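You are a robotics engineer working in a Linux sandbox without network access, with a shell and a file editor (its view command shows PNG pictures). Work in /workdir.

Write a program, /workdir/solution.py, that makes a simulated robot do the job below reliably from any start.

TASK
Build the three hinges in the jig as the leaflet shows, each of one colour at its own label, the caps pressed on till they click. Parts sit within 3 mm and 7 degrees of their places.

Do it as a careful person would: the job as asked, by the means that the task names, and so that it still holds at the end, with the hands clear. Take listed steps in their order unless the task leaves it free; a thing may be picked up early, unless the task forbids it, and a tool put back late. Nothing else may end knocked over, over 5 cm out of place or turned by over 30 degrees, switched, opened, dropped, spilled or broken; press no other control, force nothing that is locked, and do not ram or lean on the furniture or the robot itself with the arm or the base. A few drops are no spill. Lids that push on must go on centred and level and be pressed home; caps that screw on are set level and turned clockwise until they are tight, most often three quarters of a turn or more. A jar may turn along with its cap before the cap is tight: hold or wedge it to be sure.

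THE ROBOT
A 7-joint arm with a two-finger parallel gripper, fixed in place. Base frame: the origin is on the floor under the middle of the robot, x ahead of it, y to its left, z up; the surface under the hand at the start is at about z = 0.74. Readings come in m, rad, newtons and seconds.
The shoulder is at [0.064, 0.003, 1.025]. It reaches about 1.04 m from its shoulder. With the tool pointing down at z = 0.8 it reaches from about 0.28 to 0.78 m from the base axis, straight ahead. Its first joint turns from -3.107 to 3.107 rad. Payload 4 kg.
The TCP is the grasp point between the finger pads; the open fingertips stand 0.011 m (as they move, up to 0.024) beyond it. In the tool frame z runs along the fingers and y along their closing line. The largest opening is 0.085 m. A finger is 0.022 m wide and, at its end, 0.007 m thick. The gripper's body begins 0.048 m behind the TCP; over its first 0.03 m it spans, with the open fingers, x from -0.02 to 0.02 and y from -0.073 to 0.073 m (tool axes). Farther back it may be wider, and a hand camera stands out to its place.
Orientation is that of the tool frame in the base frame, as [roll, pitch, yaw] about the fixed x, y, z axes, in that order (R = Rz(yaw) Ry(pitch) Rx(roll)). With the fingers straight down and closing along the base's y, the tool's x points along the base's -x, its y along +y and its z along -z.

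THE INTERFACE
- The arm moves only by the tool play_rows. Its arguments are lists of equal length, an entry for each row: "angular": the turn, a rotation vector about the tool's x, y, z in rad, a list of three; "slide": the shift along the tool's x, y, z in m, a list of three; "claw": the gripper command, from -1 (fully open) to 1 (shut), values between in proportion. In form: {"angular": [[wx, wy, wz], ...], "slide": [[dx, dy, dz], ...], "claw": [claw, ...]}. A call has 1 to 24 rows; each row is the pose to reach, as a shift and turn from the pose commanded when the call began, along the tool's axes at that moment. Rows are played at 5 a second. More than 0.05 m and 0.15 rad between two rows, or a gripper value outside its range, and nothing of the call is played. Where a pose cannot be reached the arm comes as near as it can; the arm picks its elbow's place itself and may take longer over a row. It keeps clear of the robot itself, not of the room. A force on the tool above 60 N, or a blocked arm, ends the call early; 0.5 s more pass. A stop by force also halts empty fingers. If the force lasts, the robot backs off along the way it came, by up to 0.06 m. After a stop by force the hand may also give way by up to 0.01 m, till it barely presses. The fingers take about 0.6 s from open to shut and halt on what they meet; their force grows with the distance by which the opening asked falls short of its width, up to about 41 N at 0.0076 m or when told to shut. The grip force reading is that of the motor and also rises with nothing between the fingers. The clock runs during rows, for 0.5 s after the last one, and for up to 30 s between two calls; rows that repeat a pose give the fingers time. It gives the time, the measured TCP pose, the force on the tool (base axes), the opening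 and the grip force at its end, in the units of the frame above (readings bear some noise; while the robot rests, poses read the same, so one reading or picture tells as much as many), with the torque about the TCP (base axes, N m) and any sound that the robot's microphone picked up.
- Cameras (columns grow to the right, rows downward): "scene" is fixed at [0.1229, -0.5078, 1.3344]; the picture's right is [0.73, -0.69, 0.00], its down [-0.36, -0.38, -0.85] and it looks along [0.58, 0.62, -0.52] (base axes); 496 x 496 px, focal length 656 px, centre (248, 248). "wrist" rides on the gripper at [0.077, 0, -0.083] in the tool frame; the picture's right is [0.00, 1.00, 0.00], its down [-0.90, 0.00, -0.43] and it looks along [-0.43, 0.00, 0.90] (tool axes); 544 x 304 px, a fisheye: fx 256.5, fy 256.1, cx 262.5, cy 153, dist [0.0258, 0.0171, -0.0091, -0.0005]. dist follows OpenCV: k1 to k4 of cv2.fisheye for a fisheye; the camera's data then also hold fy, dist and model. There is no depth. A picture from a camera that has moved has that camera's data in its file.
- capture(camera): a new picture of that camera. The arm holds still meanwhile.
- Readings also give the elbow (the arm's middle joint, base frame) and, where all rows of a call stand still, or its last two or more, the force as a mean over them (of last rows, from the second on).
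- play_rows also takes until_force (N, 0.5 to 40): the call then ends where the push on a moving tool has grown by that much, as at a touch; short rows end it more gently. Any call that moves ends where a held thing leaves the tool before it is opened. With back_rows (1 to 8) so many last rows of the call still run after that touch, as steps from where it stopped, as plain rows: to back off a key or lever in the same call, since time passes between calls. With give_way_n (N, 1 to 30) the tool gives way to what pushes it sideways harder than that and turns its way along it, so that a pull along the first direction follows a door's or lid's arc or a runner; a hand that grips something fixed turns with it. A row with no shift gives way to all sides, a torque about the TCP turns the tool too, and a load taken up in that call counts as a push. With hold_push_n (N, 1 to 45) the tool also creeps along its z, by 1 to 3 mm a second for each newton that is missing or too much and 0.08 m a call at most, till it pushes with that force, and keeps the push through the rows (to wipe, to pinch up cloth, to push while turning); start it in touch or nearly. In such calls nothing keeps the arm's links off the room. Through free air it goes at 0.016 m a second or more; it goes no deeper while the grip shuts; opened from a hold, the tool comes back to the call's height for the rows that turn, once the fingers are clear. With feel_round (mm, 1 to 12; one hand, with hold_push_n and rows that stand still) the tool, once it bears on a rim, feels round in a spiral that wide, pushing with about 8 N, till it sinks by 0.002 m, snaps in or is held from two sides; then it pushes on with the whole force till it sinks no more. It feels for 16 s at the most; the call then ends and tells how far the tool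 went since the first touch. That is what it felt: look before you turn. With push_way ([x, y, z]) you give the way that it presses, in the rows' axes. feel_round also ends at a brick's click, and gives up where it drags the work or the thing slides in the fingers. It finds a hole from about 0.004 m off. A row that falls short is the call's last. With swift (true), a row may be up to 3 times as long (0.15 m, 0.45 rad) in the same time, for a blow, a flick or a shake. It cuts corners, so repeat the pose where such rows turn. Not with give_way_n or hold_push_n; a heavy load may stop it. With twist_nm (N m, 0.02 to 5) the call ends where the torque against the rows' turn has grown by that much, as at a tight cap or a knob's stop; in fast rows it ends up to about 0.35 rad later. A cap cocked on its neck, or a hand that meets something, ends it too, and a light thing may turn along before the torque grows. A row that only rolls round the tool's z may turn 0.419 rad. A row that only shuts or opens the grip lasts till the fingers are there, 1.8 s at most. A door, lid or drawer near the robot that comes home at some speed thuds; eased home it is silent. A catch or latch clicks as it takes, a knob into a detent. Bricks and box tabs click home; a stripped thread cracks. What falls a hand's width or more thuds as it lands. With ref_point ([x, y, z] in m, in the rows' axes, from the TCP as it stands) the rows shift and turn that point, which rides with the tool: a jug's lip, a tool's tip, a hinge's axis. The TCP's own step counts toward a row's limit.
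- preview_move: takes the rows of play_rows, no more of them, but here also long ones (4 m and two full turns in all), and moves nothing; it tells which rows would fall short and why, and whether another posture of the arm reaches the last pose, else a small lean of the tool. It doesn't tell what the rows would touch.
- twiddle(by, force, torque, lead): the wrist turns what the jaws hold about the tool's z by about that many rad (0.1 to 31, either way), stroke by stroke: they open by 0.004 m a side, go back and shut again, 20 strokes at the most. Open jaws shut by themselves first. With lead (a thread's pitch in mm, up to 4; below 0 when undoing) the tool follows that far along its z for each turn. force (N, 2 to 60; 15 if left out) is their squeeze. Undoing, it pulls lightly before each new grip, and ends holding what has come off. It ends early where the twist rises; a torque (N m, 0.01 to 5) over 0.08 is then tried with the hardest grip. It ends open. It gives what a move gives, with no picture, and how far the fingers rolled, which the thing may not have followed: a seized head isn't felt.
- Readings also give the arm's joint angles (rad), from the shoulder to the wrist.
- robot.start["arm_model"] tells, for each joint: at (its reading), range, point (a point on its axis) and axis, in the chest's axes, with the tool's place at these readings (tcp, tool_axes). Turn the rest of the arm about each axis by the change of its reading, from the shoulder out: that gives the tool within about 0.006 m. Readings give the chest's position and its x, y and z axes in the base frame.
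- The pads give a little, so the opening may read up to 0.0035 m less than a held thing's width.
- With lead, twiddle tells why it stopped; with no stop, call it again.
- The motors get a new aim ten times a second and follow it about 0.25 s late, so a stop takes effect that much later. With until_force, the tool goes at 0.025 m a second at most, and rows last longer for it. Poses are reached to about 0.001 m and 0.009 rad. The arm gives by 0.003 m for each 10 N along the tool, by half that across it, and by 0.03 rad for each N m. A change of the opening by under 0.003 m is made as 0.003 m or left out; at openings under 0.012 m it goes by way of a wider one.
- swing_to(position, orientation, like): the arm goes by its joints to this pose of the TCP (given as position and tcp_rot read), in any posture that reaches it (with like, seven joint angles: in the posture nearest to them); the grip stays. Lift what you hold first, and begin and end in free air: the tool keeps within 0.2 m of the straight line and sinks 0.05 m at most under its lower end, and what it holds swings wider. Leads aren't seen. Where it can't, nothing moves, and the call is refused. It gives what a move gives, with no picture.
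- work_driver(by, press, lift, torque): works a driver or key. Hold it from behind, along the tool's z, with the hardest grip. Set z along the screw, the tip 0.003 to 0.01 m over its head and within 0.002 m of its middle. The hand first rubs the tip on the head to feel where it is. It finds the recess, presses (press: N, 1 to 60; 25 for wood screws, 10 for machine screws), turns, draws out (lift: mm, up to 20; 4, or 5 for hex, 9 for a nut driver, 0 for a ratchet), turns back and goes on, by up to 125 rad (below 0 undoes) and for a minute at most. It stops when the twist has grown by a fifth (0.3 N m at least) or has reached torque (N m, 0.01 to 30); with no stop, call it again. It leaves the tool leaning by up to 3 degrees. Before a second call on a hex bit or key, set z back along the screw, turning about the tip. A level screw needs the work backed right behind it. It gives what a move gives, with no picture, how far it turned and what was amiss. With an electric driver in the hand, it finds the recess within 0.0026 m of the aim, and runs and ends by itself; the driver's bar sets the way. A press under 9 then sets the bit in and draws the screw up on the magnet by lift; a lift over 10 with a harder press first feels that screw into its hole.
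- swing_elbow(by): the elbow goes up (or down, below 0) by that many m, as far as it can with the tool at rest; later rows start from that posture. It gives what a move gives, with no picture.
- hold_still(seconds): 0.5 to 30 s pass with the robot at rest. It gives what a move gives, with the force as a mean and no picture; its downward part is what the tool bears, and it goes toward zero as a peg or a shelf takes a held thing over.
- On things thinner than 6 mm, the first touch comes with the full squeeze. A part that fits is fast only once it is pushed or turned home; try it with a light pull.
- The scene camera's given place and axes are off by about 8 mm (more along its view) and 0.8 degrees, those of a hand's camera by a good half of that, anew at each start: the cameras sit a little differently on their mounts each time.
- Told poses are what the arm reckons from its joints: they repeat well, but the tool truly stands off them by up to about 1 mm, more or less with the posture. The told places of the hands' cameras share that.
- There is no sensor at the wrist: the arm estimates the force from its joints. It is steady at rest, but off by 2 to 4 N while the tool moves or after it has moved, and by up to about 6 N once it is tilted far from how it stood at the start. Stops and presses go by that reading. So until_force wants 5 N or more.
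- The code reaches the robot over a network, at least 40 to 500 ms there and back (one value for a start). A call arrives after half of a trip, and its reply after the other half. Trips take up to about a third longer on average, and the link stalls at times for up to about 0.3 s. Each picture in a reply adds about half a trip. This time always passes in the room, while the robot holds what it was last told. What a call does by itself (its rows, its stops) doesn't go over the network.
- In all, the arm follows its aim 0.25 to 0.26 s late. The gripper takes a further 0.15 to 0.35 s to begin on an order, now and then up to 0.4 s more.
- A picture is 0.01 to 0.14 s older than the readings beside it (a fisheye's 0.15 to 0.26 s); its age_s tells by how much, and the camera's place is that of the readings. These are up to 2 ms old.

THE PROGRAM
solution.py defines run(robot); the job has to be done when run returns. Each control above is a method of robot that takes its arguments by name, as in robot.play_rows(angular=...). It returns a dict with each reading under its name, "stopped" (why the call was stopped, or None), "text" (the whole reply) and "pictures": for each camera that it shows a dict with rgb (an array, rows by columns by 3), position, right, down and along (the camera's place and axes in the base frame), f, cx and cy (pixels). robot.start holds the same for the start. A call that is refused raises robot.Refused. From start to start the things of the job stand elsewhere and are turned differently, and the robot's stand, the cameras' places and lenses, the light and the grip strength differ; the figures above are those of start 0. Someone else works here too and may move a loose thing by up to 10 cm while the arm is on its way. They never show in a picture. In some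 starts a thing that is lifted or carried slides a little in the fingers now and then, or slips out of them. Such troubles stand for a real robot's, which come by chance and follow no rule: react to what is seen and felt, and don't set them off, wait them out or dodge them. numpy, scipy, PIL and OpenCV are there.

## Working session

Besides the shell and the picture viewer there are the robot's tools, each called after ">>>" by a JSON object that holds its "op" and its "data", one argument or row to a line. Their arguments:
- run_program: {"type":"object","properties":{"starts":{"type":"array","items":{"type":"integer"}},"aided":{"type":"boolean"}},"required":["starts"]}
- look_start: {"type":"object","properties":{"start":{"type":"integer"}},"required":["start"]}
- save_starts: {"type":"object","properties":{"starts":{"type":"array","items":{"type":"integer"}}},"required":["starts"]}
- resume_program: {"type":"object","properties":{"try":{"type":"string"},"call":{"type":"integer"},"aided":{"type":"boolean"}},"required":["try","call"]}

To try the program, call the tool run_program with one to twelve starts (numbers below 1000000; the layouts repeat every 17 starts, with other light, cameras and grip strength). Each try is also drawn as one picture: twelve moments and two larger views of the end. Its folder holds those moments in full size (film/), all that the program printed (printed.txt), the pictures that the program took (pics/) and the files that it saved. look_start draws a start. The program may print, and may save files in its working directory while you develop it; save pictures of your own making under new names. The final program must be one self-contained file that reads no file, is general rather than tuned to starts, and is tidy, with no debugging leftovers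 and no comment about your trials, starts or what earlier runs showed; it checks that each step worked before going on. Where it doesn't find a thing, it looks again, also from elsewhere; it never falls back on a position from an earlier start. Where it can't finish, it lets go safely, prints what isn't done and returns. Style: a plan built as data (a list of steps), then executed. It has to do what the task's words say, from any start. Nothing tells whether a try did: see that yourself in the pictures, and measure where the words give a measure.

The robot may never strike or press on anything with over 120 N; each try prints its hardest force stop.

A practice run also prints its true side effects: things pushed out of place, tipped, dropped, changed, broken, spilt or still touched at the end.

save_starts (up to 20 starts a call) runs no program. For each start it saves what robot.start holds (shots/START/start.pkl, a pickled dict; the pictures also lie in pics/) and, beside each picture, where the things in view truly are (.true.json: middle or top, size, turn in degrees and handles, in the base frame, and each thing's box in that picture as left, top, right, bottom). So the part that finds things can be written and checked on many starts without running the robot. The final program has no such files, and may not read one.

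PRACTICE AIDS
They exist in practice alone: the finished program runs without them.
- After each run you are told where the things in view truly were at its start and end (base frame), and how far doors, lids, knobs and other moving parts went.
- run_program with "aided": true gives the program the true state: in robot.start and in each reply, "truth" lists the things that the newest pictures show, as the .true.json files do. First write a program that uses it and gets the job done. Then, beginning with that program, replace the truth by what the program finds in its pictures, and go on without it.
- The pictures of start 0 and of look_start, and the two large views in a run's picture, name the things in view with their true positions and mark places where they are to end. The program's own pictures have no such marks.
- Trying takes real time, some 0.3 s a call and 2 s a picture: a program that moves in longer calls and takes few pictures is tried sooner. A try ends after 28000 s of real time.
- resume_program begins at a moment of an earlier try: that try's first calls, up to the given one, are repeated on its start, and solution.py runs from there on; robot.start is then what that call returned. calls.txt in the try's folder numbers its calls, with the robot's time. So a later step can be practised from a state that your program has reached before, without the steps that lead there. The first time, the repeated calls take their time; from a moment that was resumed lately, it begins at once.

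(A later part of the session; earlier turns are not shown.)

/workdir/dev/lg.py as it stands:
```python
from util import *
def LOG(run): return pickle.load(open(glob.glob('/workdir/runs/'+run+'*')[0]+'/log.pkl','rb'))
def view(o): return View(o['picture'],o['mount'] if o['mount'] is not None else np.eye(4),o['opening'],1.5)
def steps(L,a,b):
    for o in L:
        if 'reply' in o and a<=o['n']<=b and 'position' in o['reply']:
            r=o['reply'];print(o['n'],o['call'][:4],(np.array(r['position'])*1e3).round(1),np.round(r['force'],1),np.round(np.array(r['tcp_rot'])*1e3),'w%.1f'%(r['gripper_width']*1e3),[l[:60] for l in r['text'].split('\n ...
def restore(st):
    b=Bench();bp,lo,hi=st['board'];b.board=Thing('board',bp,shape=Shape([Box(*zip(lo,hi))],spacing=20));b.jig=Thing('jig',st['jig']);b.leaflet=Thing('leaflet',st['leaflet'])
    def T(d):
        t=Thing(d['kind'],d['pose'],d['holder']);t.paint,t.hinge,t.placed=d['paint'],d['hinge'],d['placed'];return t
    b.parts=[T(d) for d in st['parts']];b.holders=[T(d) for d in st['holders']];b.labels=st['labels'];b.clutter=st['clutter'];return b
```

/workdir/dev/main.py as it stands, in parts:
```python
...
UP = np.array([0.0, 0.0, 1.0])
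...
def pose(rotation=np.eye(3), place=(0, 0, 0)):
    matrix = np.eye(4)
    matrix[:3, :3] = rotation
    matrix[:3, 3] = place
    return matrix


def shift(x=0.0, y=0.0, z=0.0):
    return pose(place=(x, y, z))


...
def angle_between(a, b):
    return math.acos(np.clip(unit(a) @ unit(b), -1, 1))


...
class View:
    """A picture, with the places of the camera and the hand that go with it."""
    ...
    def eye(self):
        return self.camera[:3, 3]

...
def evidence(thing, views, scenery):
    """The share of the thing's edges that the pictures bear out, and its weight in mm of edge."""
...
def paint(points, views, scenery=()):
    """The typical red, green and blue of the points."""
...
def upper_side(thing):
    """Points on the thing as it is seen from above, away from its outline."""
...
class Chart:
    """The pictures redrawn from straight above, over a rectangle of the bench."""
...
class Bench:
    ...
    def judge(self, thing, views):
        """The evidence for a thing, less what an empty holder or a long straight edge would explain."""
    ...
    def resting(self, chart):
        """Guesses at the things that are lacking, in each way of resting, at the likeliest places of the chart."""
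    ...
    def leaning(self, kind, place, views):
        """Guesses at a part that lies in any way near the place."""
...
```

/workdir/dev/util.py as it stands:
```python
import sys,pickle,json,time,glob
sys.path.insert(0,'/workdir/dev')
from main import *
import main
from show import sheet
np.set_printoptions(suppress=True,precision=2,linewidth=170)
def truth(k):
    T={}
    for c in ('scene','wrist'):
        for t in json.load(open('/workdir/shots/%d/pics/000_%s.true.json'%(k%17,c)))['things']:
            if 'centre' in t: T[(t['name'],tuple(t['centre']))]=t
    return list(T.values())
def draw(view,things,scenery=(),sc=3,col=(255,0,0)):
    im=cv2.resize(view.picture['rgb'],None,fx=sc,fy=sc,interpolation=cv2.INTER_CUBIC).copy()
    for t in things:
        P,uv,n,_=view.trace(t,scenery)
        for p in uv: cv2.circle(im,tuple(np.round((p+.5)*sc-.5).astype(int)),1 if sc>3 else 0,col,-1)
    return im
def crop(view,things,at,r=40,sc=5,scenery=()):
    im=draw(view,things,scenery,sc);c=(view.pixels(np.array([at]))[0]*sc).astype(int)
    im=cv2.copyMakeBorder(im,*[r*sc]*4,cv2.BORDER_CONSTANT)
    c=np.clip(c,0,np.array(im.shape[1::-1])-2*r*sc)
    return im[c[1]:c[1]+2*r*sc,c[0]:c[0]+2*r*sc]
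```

>>> {"op": "run_program", "data": {
  "starts": [52,53,54,55,64,67],
  "aided": true
}}

```text
start 52: the program ran to its end; ended at 558 s after 335 calls; force stops 0; side effects: none; picture: runs/015_start52/film.png
truly, at the start (base frame, m): hinge jig middle [0.74, -0.07, 0.761], turned -90.0 degrees; square hinge leaf middle [0.682, 0.213, 0.768], turned 23.0 degrees; hinge pin middle [0.64, 0.09, 0.776], turned -90.0 degrees; bearing washer middle [0.64, -0.042, 0.761], turned -90.0 degrees; round hinge leaf middle [0.792, -0.31, 0.768], turned 149.0 degrees; square hinge leaf middle [0.585, 0.141, 0.768], turned -101.0 degrees; hinge pin middle [0.64, 0.048, 0.776], turned -90.0 degrees; bearing washer middle [0.64, -0.09, 0.761], turned -90.0 degrees; round hinge leaf middle [0.776, -0.384, 0.768], turned 16.0 degrees; square hinge leaf middle [0.804, 0.224, 0.768], turned -108.0 degrees; hinge pin middle [0.64, 0.006, 0.776], turned -90.0 degrees; bearing washer middle [0.64, -0.138, 0.761], turned -90.0 degrees; round hinge leaf middle [0.631, -0.33, 0.768], turned 88.0 degrees; hinge cap middle [0.64, -0.229, 0.762], turned -90.0 degrees; hinge cap middle [0.64, -0.272, 0.762], turned -90.0 degrees; hinge cap middle [0.64, -0.186, 0.762], turned -90.0 degrees
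truly, at the end (base frame, m): hinge jig middle [0.74, -0.07, 0.761], turned -90.0 degrees; square hinge leaf middle [0.746, 0.017, 0.778], turned -90.0 degrees; hinge pin middle [0.746, 0.035, 0.8], turned -149.0 degrees; bearing washer middle [0.64, -0.042, 0.761], turned -90.0 degrees; round hinge leaf middle [0.792, -0.31, 0.768], turned 149.0 degrees; square hinge leaf middle [0.746, -0.083, 0.778], turned -90.0 degrees; hinge pin middle [0.618, 0.062, 0.763], turned -129.0 degrees; bearing washer middle [0.64, -0.09, 0.761], turned -90.0 degrees; round hinge leaf middle [0.776, -0.384, 0.768], turned 16.0 degrees; square hinge leaf middle [0.746, -0.183, 0.778], turned -90.0 degrees; hinge pin middle [0.746, -0.065, 0.8], turned -91.0 degrees; bearing washer middle [0.64, -0.138, 0.761], turned -90.0 degrees; round hinge leaf middle [0.631, -0.33, 0.768], turned 88.0 degrees; hinge cap middle [0.64, -0.229, 0.762], turned -90.0 degrees; hinge cap middle [0.64, -0.272, 0.762], turned -90.0 degrees; hinge cap middle [0.64, -0.186, 0.762], turned -90.0 degrees
put the pin on hinge 2: the pin slipped out of the hand
put the pin on hinge 3: the arm was stopped on its way
put the pin on hinge 3: the arm was stopped on its way
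put the pin on hinge 3: the arm was stopped on its way
put the pin on hinge 3: the arm was stopped on its way
put the pin on hinge 3: the arm was stopped on its way
put the pin on hinge 3: the arm was stopped on its way
Not done: put the pin on hinge 3; put the washer on hinge 1; put the washer on hinge 2; put the washer on hinge 3; put the round leaf on hinge 1; put the round leaf on hinge 2; put the round leaf on hinge 3; put the cap on hinge 1; put the cap on hinge 2; put the cap on hinge 3; take the hand away

start 53: the program ran to its end; ended at 1465 s after 790 calls; force stops 0; side effects: none; picture: runs/015_start53/film.png
truly, at the start (base frame, m): hinge jig middle [0.64, -0.02, 0.761], turned -90.0 degrees; square hinge leaf middle [0.566, 0.222, 0.768], turned -4.0 degrees; hinge pin middle [0.54, 0.14, 0.776], turned -90.0 degrees; bearing washer middle [0.54, 0.008, 0.761], turned -90.0 degrees; round hinge leaf middle [0.716, -0.335, 0.768], turned 178.0 degrees; square hinge leaf middle [0.501, 0.122, 0.768], turned 77.0 degrees; hinge pin middle [0.54, 0.098, 0.776], turned -90.0 degrees; bearing washer middle [0.54, -0.04, 0.761], turned -90.0 degrees; round hinge leaf middle [0.628, -0.247, 0.768], turned -92.0 degrees; square hinge leaf middle [0.662, 0.285, 0.768], turned -22.0 degrees; hinge pin middle [0.54, 0.056, 0.776], turned -90.0 degrees; bearing washer middle [0.54, -0.088, 0.761], turned -90.0 degrees; round hinge leaf middle [0.531, -0.314, 0.768], turned 46.0 degrees; hinge cap middle [0.54, -0.179, 0.762], turned -90.0 degrees; hinge cap middle [0.54, -0.222, 0.762], turned -90.0 degrees; hinge cap middle [0.54, -0.136, 0.762], turned -90.0 degrees
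truly, at the end (base frame, m): hinge jig middle [0.64, -0.02, 0.761], turned -90.0 degrees; square hinge leaf middle [0.646, 0.067, 0.778], turned -90.0 degrees; hinge pin middle [0.646, 0.084, 0.8], turned -135.0 degrees; bearing washer middle [0.54, 0.008, 0.761], turned -90.0 degrees; round hinge leaf middle [0.716, -0.335, 0.768], turned 178.0 degrees; square hinge leaf middle [0.646, -0.034, 0.778], turned -90.0 degrees; hinge pin middle [0.646, -0.016, 0.8], turned -105.0 degrees; bearing washer middle [0.54, -0.04, 0.761], turned -90.0 degrees; round hinge leaf middle [0.629, -0.247, 0.768], turned -92.0 degrees; square hinge leaf middle [0.646, -0.133, 0.778], turned -90.0 degrees; hinge pin middle [0.489, 0.041, 0.754], turned -6.0 degrees; bearing washer middle [0.54, -0.088, 0.761], turned -90.0 degrees; round hinge leaf middle [0.531, -0.314, 0.768], turned 46.0 degrees; hinge cap middle [0.54, -0.179, 0.762], turned -90.0 degrees; hinge cap middle [0.54, -0.222, 0.762], turned -90.0 degrees; hinge cap middle [0.54, -0.136, 0.762], turned -90.0 degrees
put the square leaf on hinge 1: the square leaf slipped out of the hand
put the square leaf on hinge 1: the square leaf is not where it should be
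put the square leaf on hinge 1: the square leaf slipped out of the hand
put the square leaf on hinge 2: the square leaf slipped out of the hand
put the square leaf on hinge 3: the square leaf slipped out of the hand
put the pin on hinge 1: the pin slipped out of the hand
put the pin on hinge 3: the arm was stopped on its way
put the pin on hinge 3: the arm was stopped on its way
put the pin on hinge 3: the arm was stopped on its way
put the pin on hinge 3: the arm was stopped on its way
put the pin on hinge 3: the arm was stopped on its way
put the pin on hinge 3: the arm was stopped on its way
Not done: put the pin on hinge 3; put the washer on hinge 1; put the washer on hinge 2; put the washer on hinge 3; put the round leaf on hinge 1; put the round leaf on hinge 2; put the round leaf on hinge 3; put the cap on hinge 1; put the cap on hinge 2; put the cap on hinge 3; take the hand away

start 54: the program ran to its end; ended at 262 s after 215 calls; force stops 0; side effects: none; picture: runs/015_start54/film.png
truly, at the start (base frame, m): hinge jig middle [0.69, -0.02, 0.761], turned -90.0 degrees; square hinge leaf middle [0.691, 0.305, 0.768], turned 137.0 degrees; hinge pin middle [0.59, 0.14, 0.776], turned -90.0 degrees; bearing washer middle [0.59, 0.008, 0.761], turned -90.0 degrees; round hinge leaf middle [0.769, -0.267, 0.768], turned -112.0 degrees; square hinge leaf middle [0.577, 0.217, 0.768], turned -98.0 degrees; hinge pin middle [0.59, 0.098, 0.776], turned -90.0 degrees; bearing washer middle [0.59, -0.04, 0.761], turned -90.0 degrees; round hinge leaf middle [0.655, -0.309, 0.768], turned 70.0 degrees; square hinge leaf middle [0.708, 0.21, 0.768], turned -129.0 degrees; hinge pin middle [0.59, 0.056, 0.776], turned -90.0 degrees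; bearing washer middle [0.59, -0.088, 0.761], turned -90.0 degrees; round hinge leaf middle [0.588, -0.303, 0.768], turned -1.0 degrees; hinge cap middle [0.59, -0.179, 0.762], turned -90.0 degrees; hinge cap middle [0.59, -0.222, 0.762], turned -90.0 degrees; hinge cap middle [0.59, -0.136, 0.762], turned -90.0 degrees
truly, at the end (base frame, m): hinge jig middle [0.69, -0.02, 0.761], turned -90.0 degrees; square hinge leaf middle [0.691, 0.305, 0.768], turned 137.0 degrees; hinge pin middle [0.59, 0.14, 0.776], turned -90.0 degrees; bearing washer middle [0.59, 0.008, 0.761], turned -90.0 degrees; round hinge leaf middle [0.769, -0.267, 0.768], turned -112.0 degrees; square hinge leaf middle [0.577, 0.217, 0.768], turned -98.0 degrees; hinge pin middle [0.59, 0.098, 0.776], turned -90.0 degrees; bearing washer middle [0.59, -0.04, 0.761], turned -90.0 degrees; round hinge leaf middle [0.655, -0.309, 0.768], turned 70.0 degrees; square hinge leaf middle [0.708, 0.21, 0.768], turned -129.0 degrees; hinge pin middle [0.59, 0.056, 0.776], turned -90.0 degrees; bearing washer middle [0.59, -0.088, 0.761], turned -90.0 degrees; round hinge leaf middle [0.588, -0.303, 0.768], turned -1.0 degrees; hinge cap middle [0.59, -0.179, 0.762], turned -90.0 degrees; hinge cap middle [0.59, -0.222, 0.762], turned -90.0 degrees; hinge cap middle [0.59, -0.136, 0.762], turned -90.0 degrees
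survey the bench: the board is not in sight
survey the bench: the board is not in sight
survey the bench: the board is not in sight
survey the bench: the board is not in sight
survey the bench: the board is not in sight
survey the bench: the board is not in sight
Not done: survey the bench; stand fallen parts up; put the square leaf on hinge 1; put the square leaf on hinge 2; put the square leaf on hinge 3; put the pin on hinge 1; put the pin on hinge 2; put the pin on hinge 3; put the washer on hinge 1; put the washer on hinge 2; put the washer on hinge 3; put the round leaf on hinge 1; put the round leaf on hinge 2; put the round leaf on hinge 3; put the cap on hinge 1; put the cap on hinge 2; put the cap on hinge 3; take the hand away

start 55: the program ran to its end; ended at 1419 s after 659 calls; force stops 0; side effects: none; picture: runs/015_start55/film.png
truly, at the start (base frame, m): hinge jig middle [0.369, -0.621, 0.761], turned -120.0 degrees; square hinge leaf middle [0.541, -0.356, 0.768], turned 164.0 degrees; hinge pin middle [0.445, -0.389, 0.776], turned -135.0 degrees; bearing washer middle [0.352, -0.482, 0.761], turned -135.0 degrees; round hinge leaf middle [0.305, -0.859, 0.746], turned -128.0 degrees; square hinge leaf middle [0.475, -0.31, 0.768], turned -3.0 degrees; hinge pin middle [0.416, -0.419, 0.776], turned -135.0 degrees; bearing washer middle [0.318, -0.516, 0.761], turned -135.0 degrees; round hinge leaf middle [0.14, -0.784, 0.768], turned -136.0 degrees; square hinge leaf middle [0.634, -0.377, 0.768], turned 133.0 degrees; hinge pin middle [0.386, -0.448, 0.776], turned -135.0 degrees; bearing washer middle [0.284, -0.55, 0.761], turned -135.0 degrees; round hinge leaf middle [0.098, -0.662, 0.768], turned 71.0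 degrees; hinge cap middle [0.22, -0.614, 0.762], turned -135.0 degrees; hinge cap middle [0.179, -0.697, 0.759], turned -130.0 degrees; hinge cap middle [0.25, -0.584, 0.762], turned -135.0 degrees
truly, at the end (base frame, m): hinge jig middle [0.369, -0.621, 0.761], turned -120.0 degrees; square hinge leaf middle [0.418, -0.549, 0.778], turned -120.0 degrees; hinge pin middle [0.464, -0.45, 0.754], turned -139.0 degrees; bearing washer middle [0.352, -0.482, 0.761], turned -135.0 degrees; round hinge leaf middle [0.218, -0.44, 0.758], turned -30.0 degrees; square hinge leaf middle [0.368, -0.635, 0.778], turned -121.0 degrees; hinge pin middle [0.428, -0.533, 0.8], turned -91.0 degrees; bearing washer middle [0.318, -0.516, 0.761], turned -135.0 degrees; round hinge leaf middle [0.14, -0.784, 0.768], turned -135.0 degrees; square hinge leaf middle [0.318, -0.722, 0.778], turned -120.0 degrees; hinge pin middle [0.377, -0.62, 0.8], turned -135.0 degrees; bearing washer middle [0.284, -0.55, 0.761], turned -135.0 degrees; round hinge leaf middle [0.098, -0.662, 0.768], turned 71.0 degrees; hinge cap middle [0.22, -0.614, 0.762], turned -135.0 degrees; hinge cap middle [0.41, -0.157, 0.749], turned 168.0 degrees; hinge cap middle [0.25, -0.584, 0.762], turned -135.0 degrees
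left for later: the cap slipped out of the hand
put the square leaf on hinge 1: the square leaf slipped out of the hand
put the pin on hinge 1: the pin slipped out of the hand
put the pin on hinge 3: the hand finds no way to take the pin
put the pin on hinge 3: the hand finds no way to take the pin
put the pin on hinge 3: the hand finds no way to take the pin
put the pin on hinge 3: the hand finds no way to take the pin
put the pin on hinge 3: the hand finds no way to take the pin
put the pin on hinge 3: the hand finds no way to take the pin
Not done: put the pin on hinge 3; put the washer on hinge 1; put the washer on hinge 2; put the washer on hinge 3; put the round leaf on hinge 1; put the round leaf on hinge 2; put the round leaf on hinge 3; put the cap on hinge 1; put the cap on hinge 2; put the cap on hinge 3; take the hand away

start 64: the program ran to its end; ended at 431 s after 217 calls; force stops 0; side effects: none; picture: runs/015_start64/film.png
truly, at the start (base frame, m): hinge jig middle [0.69, -0.07, 0.761], turned -90.0 degrees; square hinge leaf middle [0.673, 0.204, 0.768], turned -28.0 degrees; hinge pin middle [0.59, 0.09, 0.776], turned -90.0 degrees; bearing washer middle [0.59, -0.042, 0.761], turned -90.0 degrees; round hinge leaf middle [0.785, -0.365, 0.768], turned 72.0 degrees; square hinge leaf middle [0.508, 0.159, 0.765], turned -178.0 degrees; hinge pin middle [0.59, 0.048, 0.776], turned -90.0 degrees; bearing washer middle [0.59, -0.09, 0.761], turned -90.0 degrees; round hinge leaf middle [0.708, -0.412, 0.768], turned 21.0 degrees; square hinge leaf middle [0.764, 0.221, 0.768], turned 130.0 degrees; hinge pin middle [0.59, 0.006, 0.776], turned -90.0 degrees; bearing washer middle [0.59, -0.138, 0.761], turned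 -90.0 degrees; round hinge leaf middle [0.563, -0.406, 0.768], turned -112.0 degrees; hinge cap middle [0.59, -0.229, 0.762], turned -90.0 degrees; hinge cap middle [0.59, -0.272, 0.762], turned -90.0 degrees; hinge cap middle [0.59, -0.186, 0.762], turned -90.0 degrees
truly, at the end (base frame, m): hinge jig middle [0.69, -0.07, 0.761], turned -90.0 degrees; square hinge leaf middle [0.459, -0.276, 0.746], turned -30.0 degrees; hinge pin middle [0.59, 0.09, 0.776], turned -90.0 degrees; bearing washer middle [0.59, -0.042, 0.761], turned -90.0 degrees; round hinge leaf middle [0.785, -0.365, 0.768], turned 72.0 degrees; square hinge leaf middle [0.457, 0.2, 0.758], turned -150.0 degrees; hinge pin middle [0.59, 0.048, 0.776], turned -90.0 degrees; bearing washer middle [0.59, -0.09, 0.761], turned -90.0 degrees; round hinge leaf middle [0.708, -0.412, 0.768], turned 21.0 degrees; square hinge leaf middle [0.764, 0.221, 0.768], turned 130.0 degrees; bearing washer middle [0.59, -0.138, 0.761], turned -90.0 degrees; round hinge leaf middle [0.563, -0.406, 0.768], turned -112.0 degrees; hinge cap middle [0.59, -0.229, 0.762], turned -90.0 degrees; hinge cap middle [0.59, -0.272, 0.762], turned -90.0 degrees; hinge cap middle [0.59, -0.186, 0.762], turned -90.0 degrees; hinge kit board middle [0.66, -0.07, 0.753], turned -90.0 degrees
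put the square leaf on hinge 1: the square leaf slipped out of the hand
put the square leaf on hinge 1: the arm was stopped on its way
put the square leaf on hinge 1: the arm was stopped on its way
put the square leaf on hinge 1: the arm was stopped on its way
put the square leaf on hinge 1: the arm was stopped on its way
put the square leaf on hinge 1: the arm was stopped on its way
Not done: put the square leaf on hinge 1; put the square leaf on hinge 2; put the square leaf on hinge 3; put the pin on hinge 1; put the pin on hinge 2; put the pin on hinge 3; put the washer on hinge 1; put the washer on hinge 2; put the washer on hinge 3; put the round leaf on hinge 1; put the round leaf on hinge 2; put the round leaf on hinge 3; put the cap on hinge 1; put the cap on hinge 2; put the cap on hinge 3; take the hand away

start 67: the program ran to its end; ended at 1295 s after 653 calls; force stops 0; side effects: none; picture: runs/015_start67/film.png
truly, at the start (base frame, m): hinge jig middle [0.668, 0.006, 0.761], turned -70.0 degrees; square hinge leaf middle [0.576, 0.259, 0.768], turned 109.0 degrees; hinge pin middle [0.54, 0.19, 0.776], turned -90.0 degrees; bearing washer middle [0.54, 0.058, 0.761], turned -90.0 degrees; round hinge leaf middle [0.692, -0.23, 0.768], turned 82.0 degrees; square hinge leaf middle [0.466, 0.26, 0.752], turned 19.0 degrees; hinge pin middle [0.54, 0.148, 0.776], turned -90.0 degrees; bearing washer middle [0.54, 0.01, 0.761], turned -90.0 degrees; round hinge leaf middle [0.661, -0.332, 0.768], turned 165.0 degrees; square hinge leaf middle [0.691, 0.276, 0.768], turned -11.0 degrees; hinge pin middle [0.54, 0.106, 0.776], turned -90.0 degrees; bearing washer middle [0.54, -0.038, 0.761], turned -90.0 degrees; round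 hinge leaf middle [0.501, -0.267, 0.768], turned 113.0 degrees; hinge cap middle [0.54, -0.129, 0.762], turned -90.0 degrees; hinge cap middle [0.563, -0.207, 0.759], turned 19.0 degrees; hinge cap middle [0.54, -0.086, 0.762], turned -90.0 degrees
truly, at the end (base frame, m): hinge jig middle [0.668, 0.006, 0.761], turned -70.0 degrees; square hinge leaf middle [0.644, 0.09, 0.778], turned -69.0 degrees; hinge pin middle [0.562, 0.256, 0.754], turned 56.0 degrees; bearing washer middle [0.54, 0.058, 0.761], turned -90.0 degrees; round hinge leaf middle [0.692, -0.23, 0.768], turned 82.0 degrees; square hinge leaf middle [0.678, -0.004, 0.778], turned -69.0 degrees; hinge pin middle [0.672, 0.012, 0.8], turned -100.0 degrees; bearing washer middle [0.54, 0.01, 0.761], turned -90.0 degrees; round hinge leaf middle [0.661, -0.332, 0.768], turned 165.0 degrees; square hinge leaf middle [0.713, -0.098, 0.778], turned -70.0 degrees; hinge pin middle [0.638, 0.107, 0.8], turned -144.0 degrees; bearing washer middle [0.54, -0.038, 0.761], turned -90.0 degrees; round hinge leaf middle [0.501, -0.267, 0.768], turned 113.0 degrees; hinge cap middle [0.54, -0.129, 0.762], turned -90.0 degrees; hinge cap middle [0.561, -0.17, 0.759], turned -30.0 degrees; hinge cap middle [0.54, -0.086, 0.762], turned -90.0 degrees
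left for later: the cap slipped out of the hand
put the square leaf on hinge 2: the square leaf is not where it should be
put the square leaf on hinge 2: the square leaf slipped out of the hand
put the square leaf on hinge 2: the square leaf is not where it should be
put the square leaf on hinge 3: the square leaf slipped out of the hand
put the pin on hinge 1: the pin slipped out of the hand
put the pin on hinge 3: the hand finds no way to take the pin
put the pin on hinge 3: the hand finds no way to take the pin
put the pin on hinge 3: the hand finds no way to take the pin
put the pin on hinge 3: the hand finds no way to take the pin
put the pin on hinge 3: the hand finds no way to take the pin
put the pin on hinge 3: the hand finds no way to take the pin
Not done: put the pin on hinge 3; put the washer on hinge 1; put the washer on hinge 2; put the washer on hinge 3; put the round leaf on hinge 1; put the round leaf on hinge 2; put the round leaf on hinge 3; put the cap on hinge 1; put the cap on hinge 2; put the cap on hinge 3; take the hand away
```

```bash
cd /workdir/dev && cat > z2.py <<'E'
from lg import *
import os
fs=sorted(os.listdir('/workdir/runs/015_start54/pics'));print(fs[:6])
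L=LOG('015_start54');looks=[o for o in L if o.get('tag')=='look'][:10]
V=[View(o['picture'],np.eye(4),85,6) for o in looks]
sc=cv2.imread([f for f in glob.glob('/workdir/runs/015_start54/pics/*scene*png')][0])
a=np.hstack([looks[2]['picture']['rgb'],looks[7]['picture']['rgb']])[...,::-1]
cv2.imwrite('/workdir/tmp/a.png',np.hstack([a,cv2.resize(sc,(304,304))]))
print(looks[7]['picture']['rgb'][120:180:20,150:400:60])
E
python z2.py; for s in 52 53 55 64 67; do echo == $s; grep -v "host shift\|locate\|picked\|lowered\|seat True\|in hand\|in mount_part\|in lower_into\|in check" ../runs/015_start$s/trace.txt | grep -v "plan c0\|=====" | cut -c1-210 | head -34; done
```

```text
['000_scene.json', '000_scene.png', '000_wrist.json', '000_wrist.png', '007_wrist.json', '007_wrist.png']
[[[ 57  61  80]
  [ 50  56  74]
  [ 62  66  84]
  [ 72  75  92]
  [ 77  81 102]]

 [[ 62  87  51]
  [ 65  89  52]
  [ 85 118  72]
  [ 96 127  79]
  [108 135  87]]

 [[ 62  85  49]
  [ 76 106  66]
  [ 64  84  51]
  [105 131  85]
  [117 138  93]]]
== 52
[52] found 15 hints []
[52] mount [ 0.39 -4.24 -1.67 -8.83  4.83  1.14] parts 15 holders 0
[100] plan c1.8 g1.0 w18 r841 p16 h44 -> r762 p16 h62 jig
[118]     touch [ 745.3 -168.9  816.2]
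[166] FORCED DROP pin [640.  48. 865.]
[222] search 0 known 14 hints [[609, 70, 0], [758, -200, 0], [757, 4, 0], [737, -216, 776]]
[236] recognise [609.  70. 762.] 9s []
[250]     ['out of reach, approached as far as the arm can: row 16 (row 16: joint 7 at its end (1 is a'] [ 747.6 -128.9  859.8]
[252]     ['out of reach, approached as far as the arm can: row 2 (row 2: joint 7 at its end (1 is at '] [ 747.8 -127.6  868.7]
[267]     ['out of reach, approached as far as the arm can: row 16 (row 16: joint 7 at its end (1 is a'] [ 748.6 -129.4  860.2]
[269]     ['out of reach, approached as far as the arm can: row 2 (row 2: joint 7 at its end (1 is at '] [ 747.8 -128.9  872.6]
[283]     ['out of reach, approached as far as the arm can: row 16 (row 16: joint 7 at its end (1 is a'] [ 748.4 -128.9  860.5]
[285]     ['out of reach, approached as far as the arm can: row 2 (row 2: joint 7 at its end (1 is at '] [ 747.7 -129.1  870.9]
[299]     ['out of reach, approached as far as the arm can: row 16 (row 16: joint 7 at its end (1 is a'] [ 747.8 -129.   858.2]
[301]     ['out of reach, approached as far as the arm can: row 2 (row 2: joint 7 at its end (1 is at '] [ 747.1 -128.5  869.6]
[316]     ['out of reach, approached as far as the arm can: row 16 (row 16: joint 7 at its end (1 is a'] [ 748.6 -129.6  859.3]
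[318]     ['out of reach, approached as far as the arm can: row 2 (row 2: joint 7 at its end (1 is at '] [ 747.6 -128.8  868.8]
[333]     ['out of reach, approached as far as the arm can: row 16 (row 16: joint 7 at its end (1 is a'] [ 748.8 -128.9  860.1]
[335]     ['out of reach, approached as far as the arm can: row 2 (row 2: joint 7 at its end (1 is at '] [ 748.8 -129.1  871.9]
[335] real time 535.4443924427032
== 53
[59] found 15 hints []
[59] mount [ 4.57  2.87 -4.82  4.57 -1.36  3.16] parts 15 holders 0
[70]     ['stopped in row 7: the held thing left the tool; the commanded pose is now the measured one'] [548.8 222.6 845.6]
[71] TROUBLE in pick the square leaf slipped out of the hand
[113] search 0 known 14 hints [[731, 436, 0], [775, 94, 0], [776, -114, 0], [566, 221, 767], [674, 20, 767], [674, 58, 767], [673, 90, 767]]
[129] recognise [731. 436. 751.] 17s []
[146] recognise [775.  94. 751.] 20s []
[162] recognise [ 776. -114.  751.] 20s []
[176] recognise [566. 221. 761.] 26s ['square leaf e0.48 off [ 8.6 23.7 11.2] tilt 90/0']
[180] TROUBLE in pick the square leaf is not where it should be
[197] recognise [568. 221. 761.] 16s ['square leaf e0.68 off [ 0.5 -1.2 -0.7] tilt 90/90']
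[197] plan c8.4 g1.0 w36 r582 p-8 h146 -> r579 p-8 h30 None
[209]     ['stopped in row 6: the held thing left the tool; the commanded pose is now the measured one'] [545.4 205.2 825.5]
[210] TROUBLE in pick the square leaf slipped out of the hand
[251] search 0 known 14 hints [[538, 195, 0], [319, -378, 0], [774, -102, 0], [673, 42, 767], [673, 89, 767], [673, -134, 767], [673, 3, 767]]
[268] recognise [538. 195. 761.] 15s ['square leaf e0.66 off [ 0.6 -1.4 -0.8] tilt 90/90']
[268] plan c8.5 g1.0 w36 r582 p-8 h148 -> r579 p-8 h30 None
[307] recognise [497. 266. 761.] 18s ['square leaf e0.67 off [ 0.3 -0.7 -0.6] tilt 90/90']
[307] plan c4.0 g2.2 w54 r564 p-49 h111 -> r604 p41 h-90 None
[352] plan c1.6 g0.7 w18 r508 p0 h77 -> r646 p0 h-90 jig
[364]     ['stopped in row 5: the held thing left the tool; the commanded pose is now the measured one'] [498.3 104.5 839.7]
[365] TROUBLE in pick the square leaf slipped out of the hand
[406] search 0 known 14 hints [[653, 100, 0], [495, 85, 0], [657, 50, 0], [500, 114, 767], [745, 460, 757], [673, 16, 767], [673, 77, 767]]
[423] recognise [653. 100. 783.] 18s []
[438] recognise [495.  85. 761.] 18s ['square leaf e0.69 off [-0.3 -0.6 -0.8] tilt 0/0']
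[438] plan c1.4 g1.0 w18 r501 p0 h48 -> r648 p-0 h-118 jig
[477] FORCED DROP square leaf [646. 290. 850.]
[518] search 0 known 14 hints [[674, 332, 0], [655, -4, 0], [653, 100, 0], [673, -39, 767], [745, 461, 757], [674, 15, 767], [674, 44, 767]]
[535] recognise [674. 332. 761.] 17s ['square leaf e0.69 off [ 0.6 -0.7 -0.4] tilt 90/90']
[535] plan c8.7 g1.0 w36 r729 p1 h-28 -> r607 p-0 h30 None
[570] recognise [547. 292. 761.] 14s ['square leaf e0.62 off [ 0.3 -0.7 -0.7] tilt 90/90']
[570] plan c4.6 g3.2 w54 r621 p49 h-60 -> r514 p-41 h82 None
[633] FORCED DROP pin [541.  56. 862.]
[718] search 0 known 14 hints [[493, 47, 0], [656, -104, 0], [655, -2, 0], [638, -168, 775]]
== 55
[51] found 13 hints [[307.0, -858.0, 747.0], [181.0, -696.0, 760.0], [325.0, -833.0, 747.0]]
[51] mount [-0.48 -4.03 -0.2   0.53  3.11  0.98] parts 13 holders 1
[67] recognise [ 307. -858.  753.] 58s ['round leaf e0.83 off [2.  1.4 1.2] tilt 90/89']
[82] recognise [ 181. -696.  763.] 3s ['cap e0.65 off [1.9 0.8 0.8] tilt 94/94']
[82] plan c13.1 g3.2 w48 r903 p50 h-39 -> r530 p49 h0 None
[119] recognise [ 117. -519.  753.] 17s ['round leaf e0.68 off [1.8 0.8 1.2] tilt 90/89']
[119] plan c6.3 g0.5 w18 r720 p4 h-51 -> r515 p12 h60 None
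[156] recognise [ 495. -143.  753.] 3s ['cap e0.72 off [1.1 1.1 0.8] tilt 94/94']
[156] plan c4.6 g3.2 w48 r534 p48 h179 -> r498 p-41 h-130 None
[181] plan c2.9 g0.8 w18 r522 p61 h-121 -> r668 p-33 h-180 cap holder
[196] FORCED DROP cap [ 506. -126.  824.]
[212] FORCED DROP square leaf [ 525. -404.  851.]
[246] search 0 known 13 hints [[515, -432, 0], [417, -164, 0], [240, -431, 0], [47, -689, 769], [495, -412, 757], [373, -679, 791], [414, -609, 791]]
[264] recognise [ 515. -432.  763.] 17s ['square leaf e0.58 off [1.5 0.7 1.2] tilt 90/90']
[280] recognise [ 417. -164.  753.] 1s ['cap e0.68 off [1.  0.9 0.8] tilt 94/94']
[280] plan c5.1 g3.2 w54 r659 p-32 h-113 -> r551 p57 h22 None
[354] plan c2.5 g1.4 w54 r738 p16 h-136 -> r786 p16 h-30 jig
[389] FORCED DROP pin [ 442. -423.  868.]
[413] seat False [-0.02  0.36  2.75  0.19 -1.7  -0.01] e0.64 off [ 1.3 -0.   4.1] tilt 0/0
[431]     touch [ 429.7 -534.2  852.2]
[444] seat False [-0.   -0.56  2.74 -3.16 -1.69 -0.06] e0.62 off [1.6 0.6 4.1] tilt 0/0
[466] seat False [-0.08 -0.23  3.2   4.07 -1.88  0.05] e0.64 off [1.7 0.7 4.5] tilt 0/0
[488] seat False [-0.02  0.11  3.04 -7.67 -3.98  0.07] e0.62 off [2.3 0.  4.4] tilt 0/0
[565] search 0 known 14 hints [[472, -455, 0], [240, -431, 0], [427, -168, 0], [520, -212, 755], [359, -631, 777], [291, -708, 777]]
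[580] recognise [ 472. -455.  763.] 4s []
[598] recognise [ 240. -431.  753.] 4s []
[613] recognise [ 427. -168.  753.] 3s []
[628] recognise [ 520. -212.  753.] 4s []
[647] recognise [ 359. -631.  785.] 4s ['pin e0.37 off [-26.3  12.8 -28.6] tilt 0/88']
[655]     ['out of reach, approached as far as the arm can: row 1 (row 1: joint 4 at its end (1 is at '] [ 359.8 -620.8 1024. ]
[657]     ['out of reach, approached as far as the arm can: row 2 (row 2: joint 4 at its end (1 is at '] [ 359.  -619.3 1032.4]
[659]     ['out of reach, approached as far as the arm can: row 2 (row 2: joint 4 at its end (1 is at '] [ 358.5 -618.2 1040.3]
[659] real time 1139.1896693706512
== 64
[51] found 14 hints [[520.0, 178.0, 768.0], [520.0, 142.0, 768.0]]
[51] mount [-4.95 -2.43 12.54 -2.23 -3.63 -5.67] parts 14 holders 0
[70] recognise [520. 178. 752.] 54s []
[86] recognise [520. 142. 752.] 22s ['square leaf e0.71 off [ 0.3 -0.2 -0. ] tilt 17/17']
[122] FORCED DROP square leaf [677. 125. 848.]
[156] search 0 known 14 hints [[690, 148, 0], [482, 228, 0], [880, -206, 0], [722, -49, 790], [723, -21, 768], [724, -76, 768], [722, -106, 790]]
[173] recognise [690. 148. 762.] 25s ['square leaf e0.62 off [ 1.  -0.7  0.6] tilt 90/91']
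[173] plan c8.8 g1.0 w36 r712 p-1 h-32 -> r523 p-0 h-30 None
[199]     ['out of reach, approached as far as the arm can: row 10 (row 10: joint 6, 7 at its end (1 i'] [ 454.7 -261.   820. ]
[203]     ['out of reach, approached as far as the arm can: row 1 (row 1: joint 6, 7 at its end (1 is '] [ 454.7 -260.2  874.2]
[205]     ['out of reach, approached as far as the arm can: row 4 (row 4: joint 6, 7 at its end (1 is '] [ 453.9 -257.9  901.9]
[207]     ['out of reach, approached as far as the arm can: row 1 (row 1: joint 6, 7 at its end (1 is '] [ 453.9 -257.8  900.5]
[209]     ['out of reach, approached as far as the arm can: row 3 (row 3: joint 6, 7 at its end (1 is '] [ 453.  -255.7  918.9]
[211]     ['out of reach, approached as far as the arm can: row 1 (row 1: joint 6, 7 at its end (1 is '] [ 452.8 -254.6  917.7]
[213]     ['out of reach, approached as far as the arm can: row 3 (row 3: joint 6, 7 at its end (1 is '] [ 451.8 -253.2  935.4]
[215]     ['out of reach, approached as far as the arm can: row 1 (row 1: joint 6, 7 at its end (1 is '] [ 452.  -253.   934.4]
[217]     ['out of reach, approached as far as the arm can: row 3 (row 3: joint 6, 7 at its end (1 is '] [ 451.1 -250.3  951.9]
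[217] real time 519.0878829956055
== 67
[51] found 13 hints [[477.0, 255.0, 757.0], [563.0, -206.0, 760.0]]
[51] mount [ 0.51 -3.05  3.65 -5.36  5.91 -4.48] parts 13 holders 1
[68] recognise [477. 255. 763.] 57s ['square leaf e0.62 off [0.  1.  0.7] tilt 92/92']
[84] recognise [ 563. -206.  763.] 2s ['cap e0.61 off [-0.1  0.8  0.9] tilt 94/94']
[84] plan c4.6 g2.7 w54 r535 p-43 h102 -> r542 p49 h150 None
[97] TIGHT way 1 r535 p-43 h102 r557 p49 h150
[110] plan c3.6 g1.3 w18 r593 p45 h-82 -> r558 p-49 h-135 cap holder
[127] FORCED DROP cap [ 561. -191.  839.]
[159] TROUBLE in pick the square leaf is not where it should be
[175] recognise [414. 344. 753.] 26s ['square leaf e0.48 off [-4.8 -4.8  0.9] tilt 0/0']
[189] FORCED DROP square leaf [411. 326. 843.]
[224] search 0 known 13 hints [[424, 302, 0], [564, -168, 0], [658, 82, 0], [437, 276, 747], [678, -3, 791]]
[241] recognise [424. 302. 753.] 22s ['square leaf e0.70 off [-0.5  0.6  1. ] tilt 90/90']
[259] recognise [ 564. -168.  763.] 1s ['cap e0.68 off [-0.3  0.8  0.9] tilt 94/94']
[259] plan c8.7 g1.0 w36 r514 p-0 h-26 -> r582 p-0 h60 None
[293] recognise [427. 415. 753.] 14s ['square leaf e0.60 off [-0.3  0.6  1.1] tilt 90/90']
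[293] plan c4.6 g3.2 w54 r601 p49 h150 -> r543 p-41 h8 None
[314]     ['stopped in row 1: the held thing left the tool; the commanded pose is now the measured one'] [ 421.4 -347.4  789.8]
[321] TROUBLE in pick the square leaf is not where it should be
[339] recognise [ 401. -351.  753.] 14s ['square leaf e0.74 off [-0.1  0.8  0.9] tilt 0/0']
[374]     ['stopped in row 5: the held thing left the tool; the commanded pose is now the measured one'] [673.2 281.8 835.6]
[375] TROUBLE in pick the square leaf slipped out of the hand
[409] search 0 known 14 hints [[694, -10, 0], [658, 286, 0], [568, -154, 0], [683, 280, 769]]
[423] recognise [694. -10. 785.] 17s []
[437] recognise [658. 286. 763.] 14s ['square leaf e0.62 off [-0.8  1.5  1.1] tilt 0/1']
[475] FORCED DROP pin [540. 191. 870.]
[554] search 0 known 14 hints [[548, 266, 0], [696, -12, 0], [572, -156, 0], [480, 371, 755], [635, 80, 777], [715, -131, 777]]
[571] recognise [548. 266. 763.] 3s []
[590] recognise [696. -12. 785.] 4s []
[606] recognise [ 572. -156.  763.] 4s []
[622] recognise [480. 371. 763.] 4s []
[641] recognise [635.  80. 785.] 4s ['pin e0.39 off [-28.7 -12.5 -29.2] tilt 0/93']
[651]     ['out of reach, approached as far as the arm can: row 4 (row 4: joint 6 at its end (1 is at '] [ 642.4   64.2 1107.9]
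[653]     ['out of reach, approached as far as the arm can: row 1 (row 1: joint 6 at its end (1 is at '] [ 642.2   65.1 1112.2]
```

View /workdir/tmp/a.png

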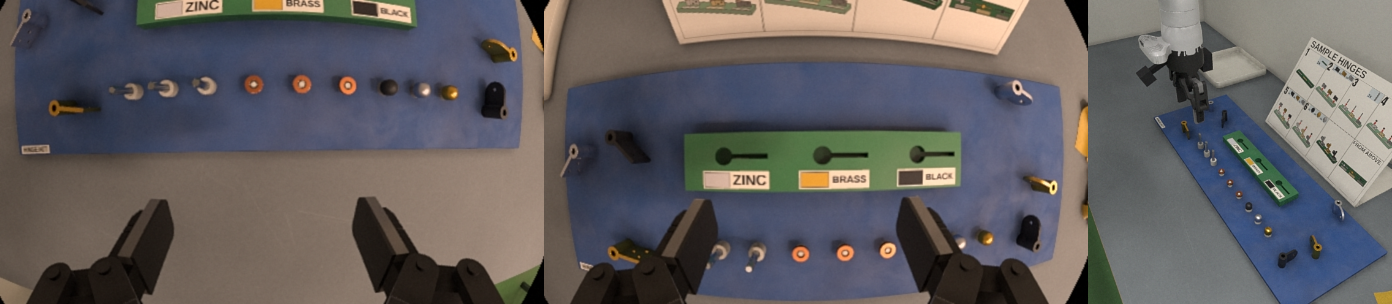

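```bash
cd /workdir/dev && cat >> lg.py <<'E'
def cases(run):
    "close examinations: bench, place, views, truths"
    L=LOG(run);looks=[o for o in L if o.get('tag')=='look']
    for o in L:
        if o.get('tag')=='recognise':
            mine=[p for p in looks if p['n']<=o['n']][-o['views']:];ns={p['n'] for p in mine}
            T={(t['name'],tuple(t['centre'])):t for p in L if 'reply' in p and p['n'] in ns for t in (p['reply'].get('truth') or []) if 'centre' in t}
            yield o['n'],restore(o['state']),o['place'],[view(p) for p in mine],list(T.values())
def near(T,kind,p):
    ts=[t for t in T if kind.split()[0] in t['name']]
    return min(ts,key=lambda t:norm(np.array(t['centre'])*1e3-p)) if ts else None
E
cat > z3.py <<'E'
from lg import *
rows=[]
for run,n0 in (('015_start52',236),('015_start55',580),('015_start67',571),('015_start67',641)):
    for n,b,p,vs,T in cases(run):
        if n!=n0: continue
        t=near(T,'pin',p);c=np.array(t['centre'])*1e3
        G=b.resting(Chart(vs,shift(*p),45,45))+b.leaning('pin',p,vs);G=[g for g in G if g.kind=='pin']
        G.sort(key=lambda g:-evidence(g,vs,b.scenery).weight)
        print(run,t['centre'],t['tilt'],t['size'])
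        for g in G[:3]: print('  ',(g.middle-c).round(1),round(math.degrees(angle_between(g.pose[:3,2],UP))),np.round(evidence(g,vs,b.scenery),2),np.round(b.judge(g,vs),2),paint(upper_side(g),vs).round())
        rows.append(np.hstack([crop(v,[G[0]] if i==1 else [],p,55,3) for i,v in enumerate((vs*2)[:4])]))
cv2.imwrite('/workdir/tmp/a.png',np.vstack(rows)[...,::-1])
E
python z3.py
```

```text
015_start52 [0.618, 0.062, 0.763] 112 [0.008, 0.008, 0.053]
   [0.3 0.2 0.2] 68 [ 0.36 20.92] [ 0.36 20.92] [130. 134. 132.]
   [ 0.9 -0.1 -6.2] 83 [ 0.33 11.69] [ 0.33 11.69] [115. 120. 121.]
   [  1.2   0.6 -15.8] 93 [0.3  8.51] [0.3  8.51] [100. 110. 118.]
015_start55 [0.464, -0.45, 0.754] 90 [0.008, 0.008, 0.053]
   [1.8 0.7 0.8] 91 [ 0.37 22.48] [ 0.37 22.48] [121. 124. 122.]
   [2.2 0.9 1.9] 87 [ 0.32 15.19] [ 0.32 15.19] [114. 117. 117.]
   [2.3 1.1 1.6] 92 [ 0.31 14.51] [ 0.3  13.93] [117. 119. 117.]
015_start67 [0.562, 0.256, 0.754] 90 [0.008, 0.008, 0.053]
   [-0.7  1.   0.9] 89 [ 0.36 21.2 ] [ 0.36 21.2 ] [137. 129. 129.]
   [-0.6  1.5  0.8] 90 [ 0.33 16.64] [ 0.33 16.64] [135. 127. 124.]
   [0.  3.5 2.7] 85 [ 0.29 11.27] [ 0.29 11.27] [88. 86. 90.]
015_start67 [0.638, 0.107, 0.8] 0 [0.008, 0.008, 0.053]
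   [ 21.4  -3.2 -27.1] 90 [ 0.37 14.47] [0.1  3.98] [57. 81. 58.]
   [-28.7 -12.5 -29.2] 93 [0.48 8.09] [0.39 6.65] [176. 166. 157.]
   [-25.6 -40.  -57.4] 83 [0.34 8.03] [0.05 1.08] [ 96. 117.  97.]
```

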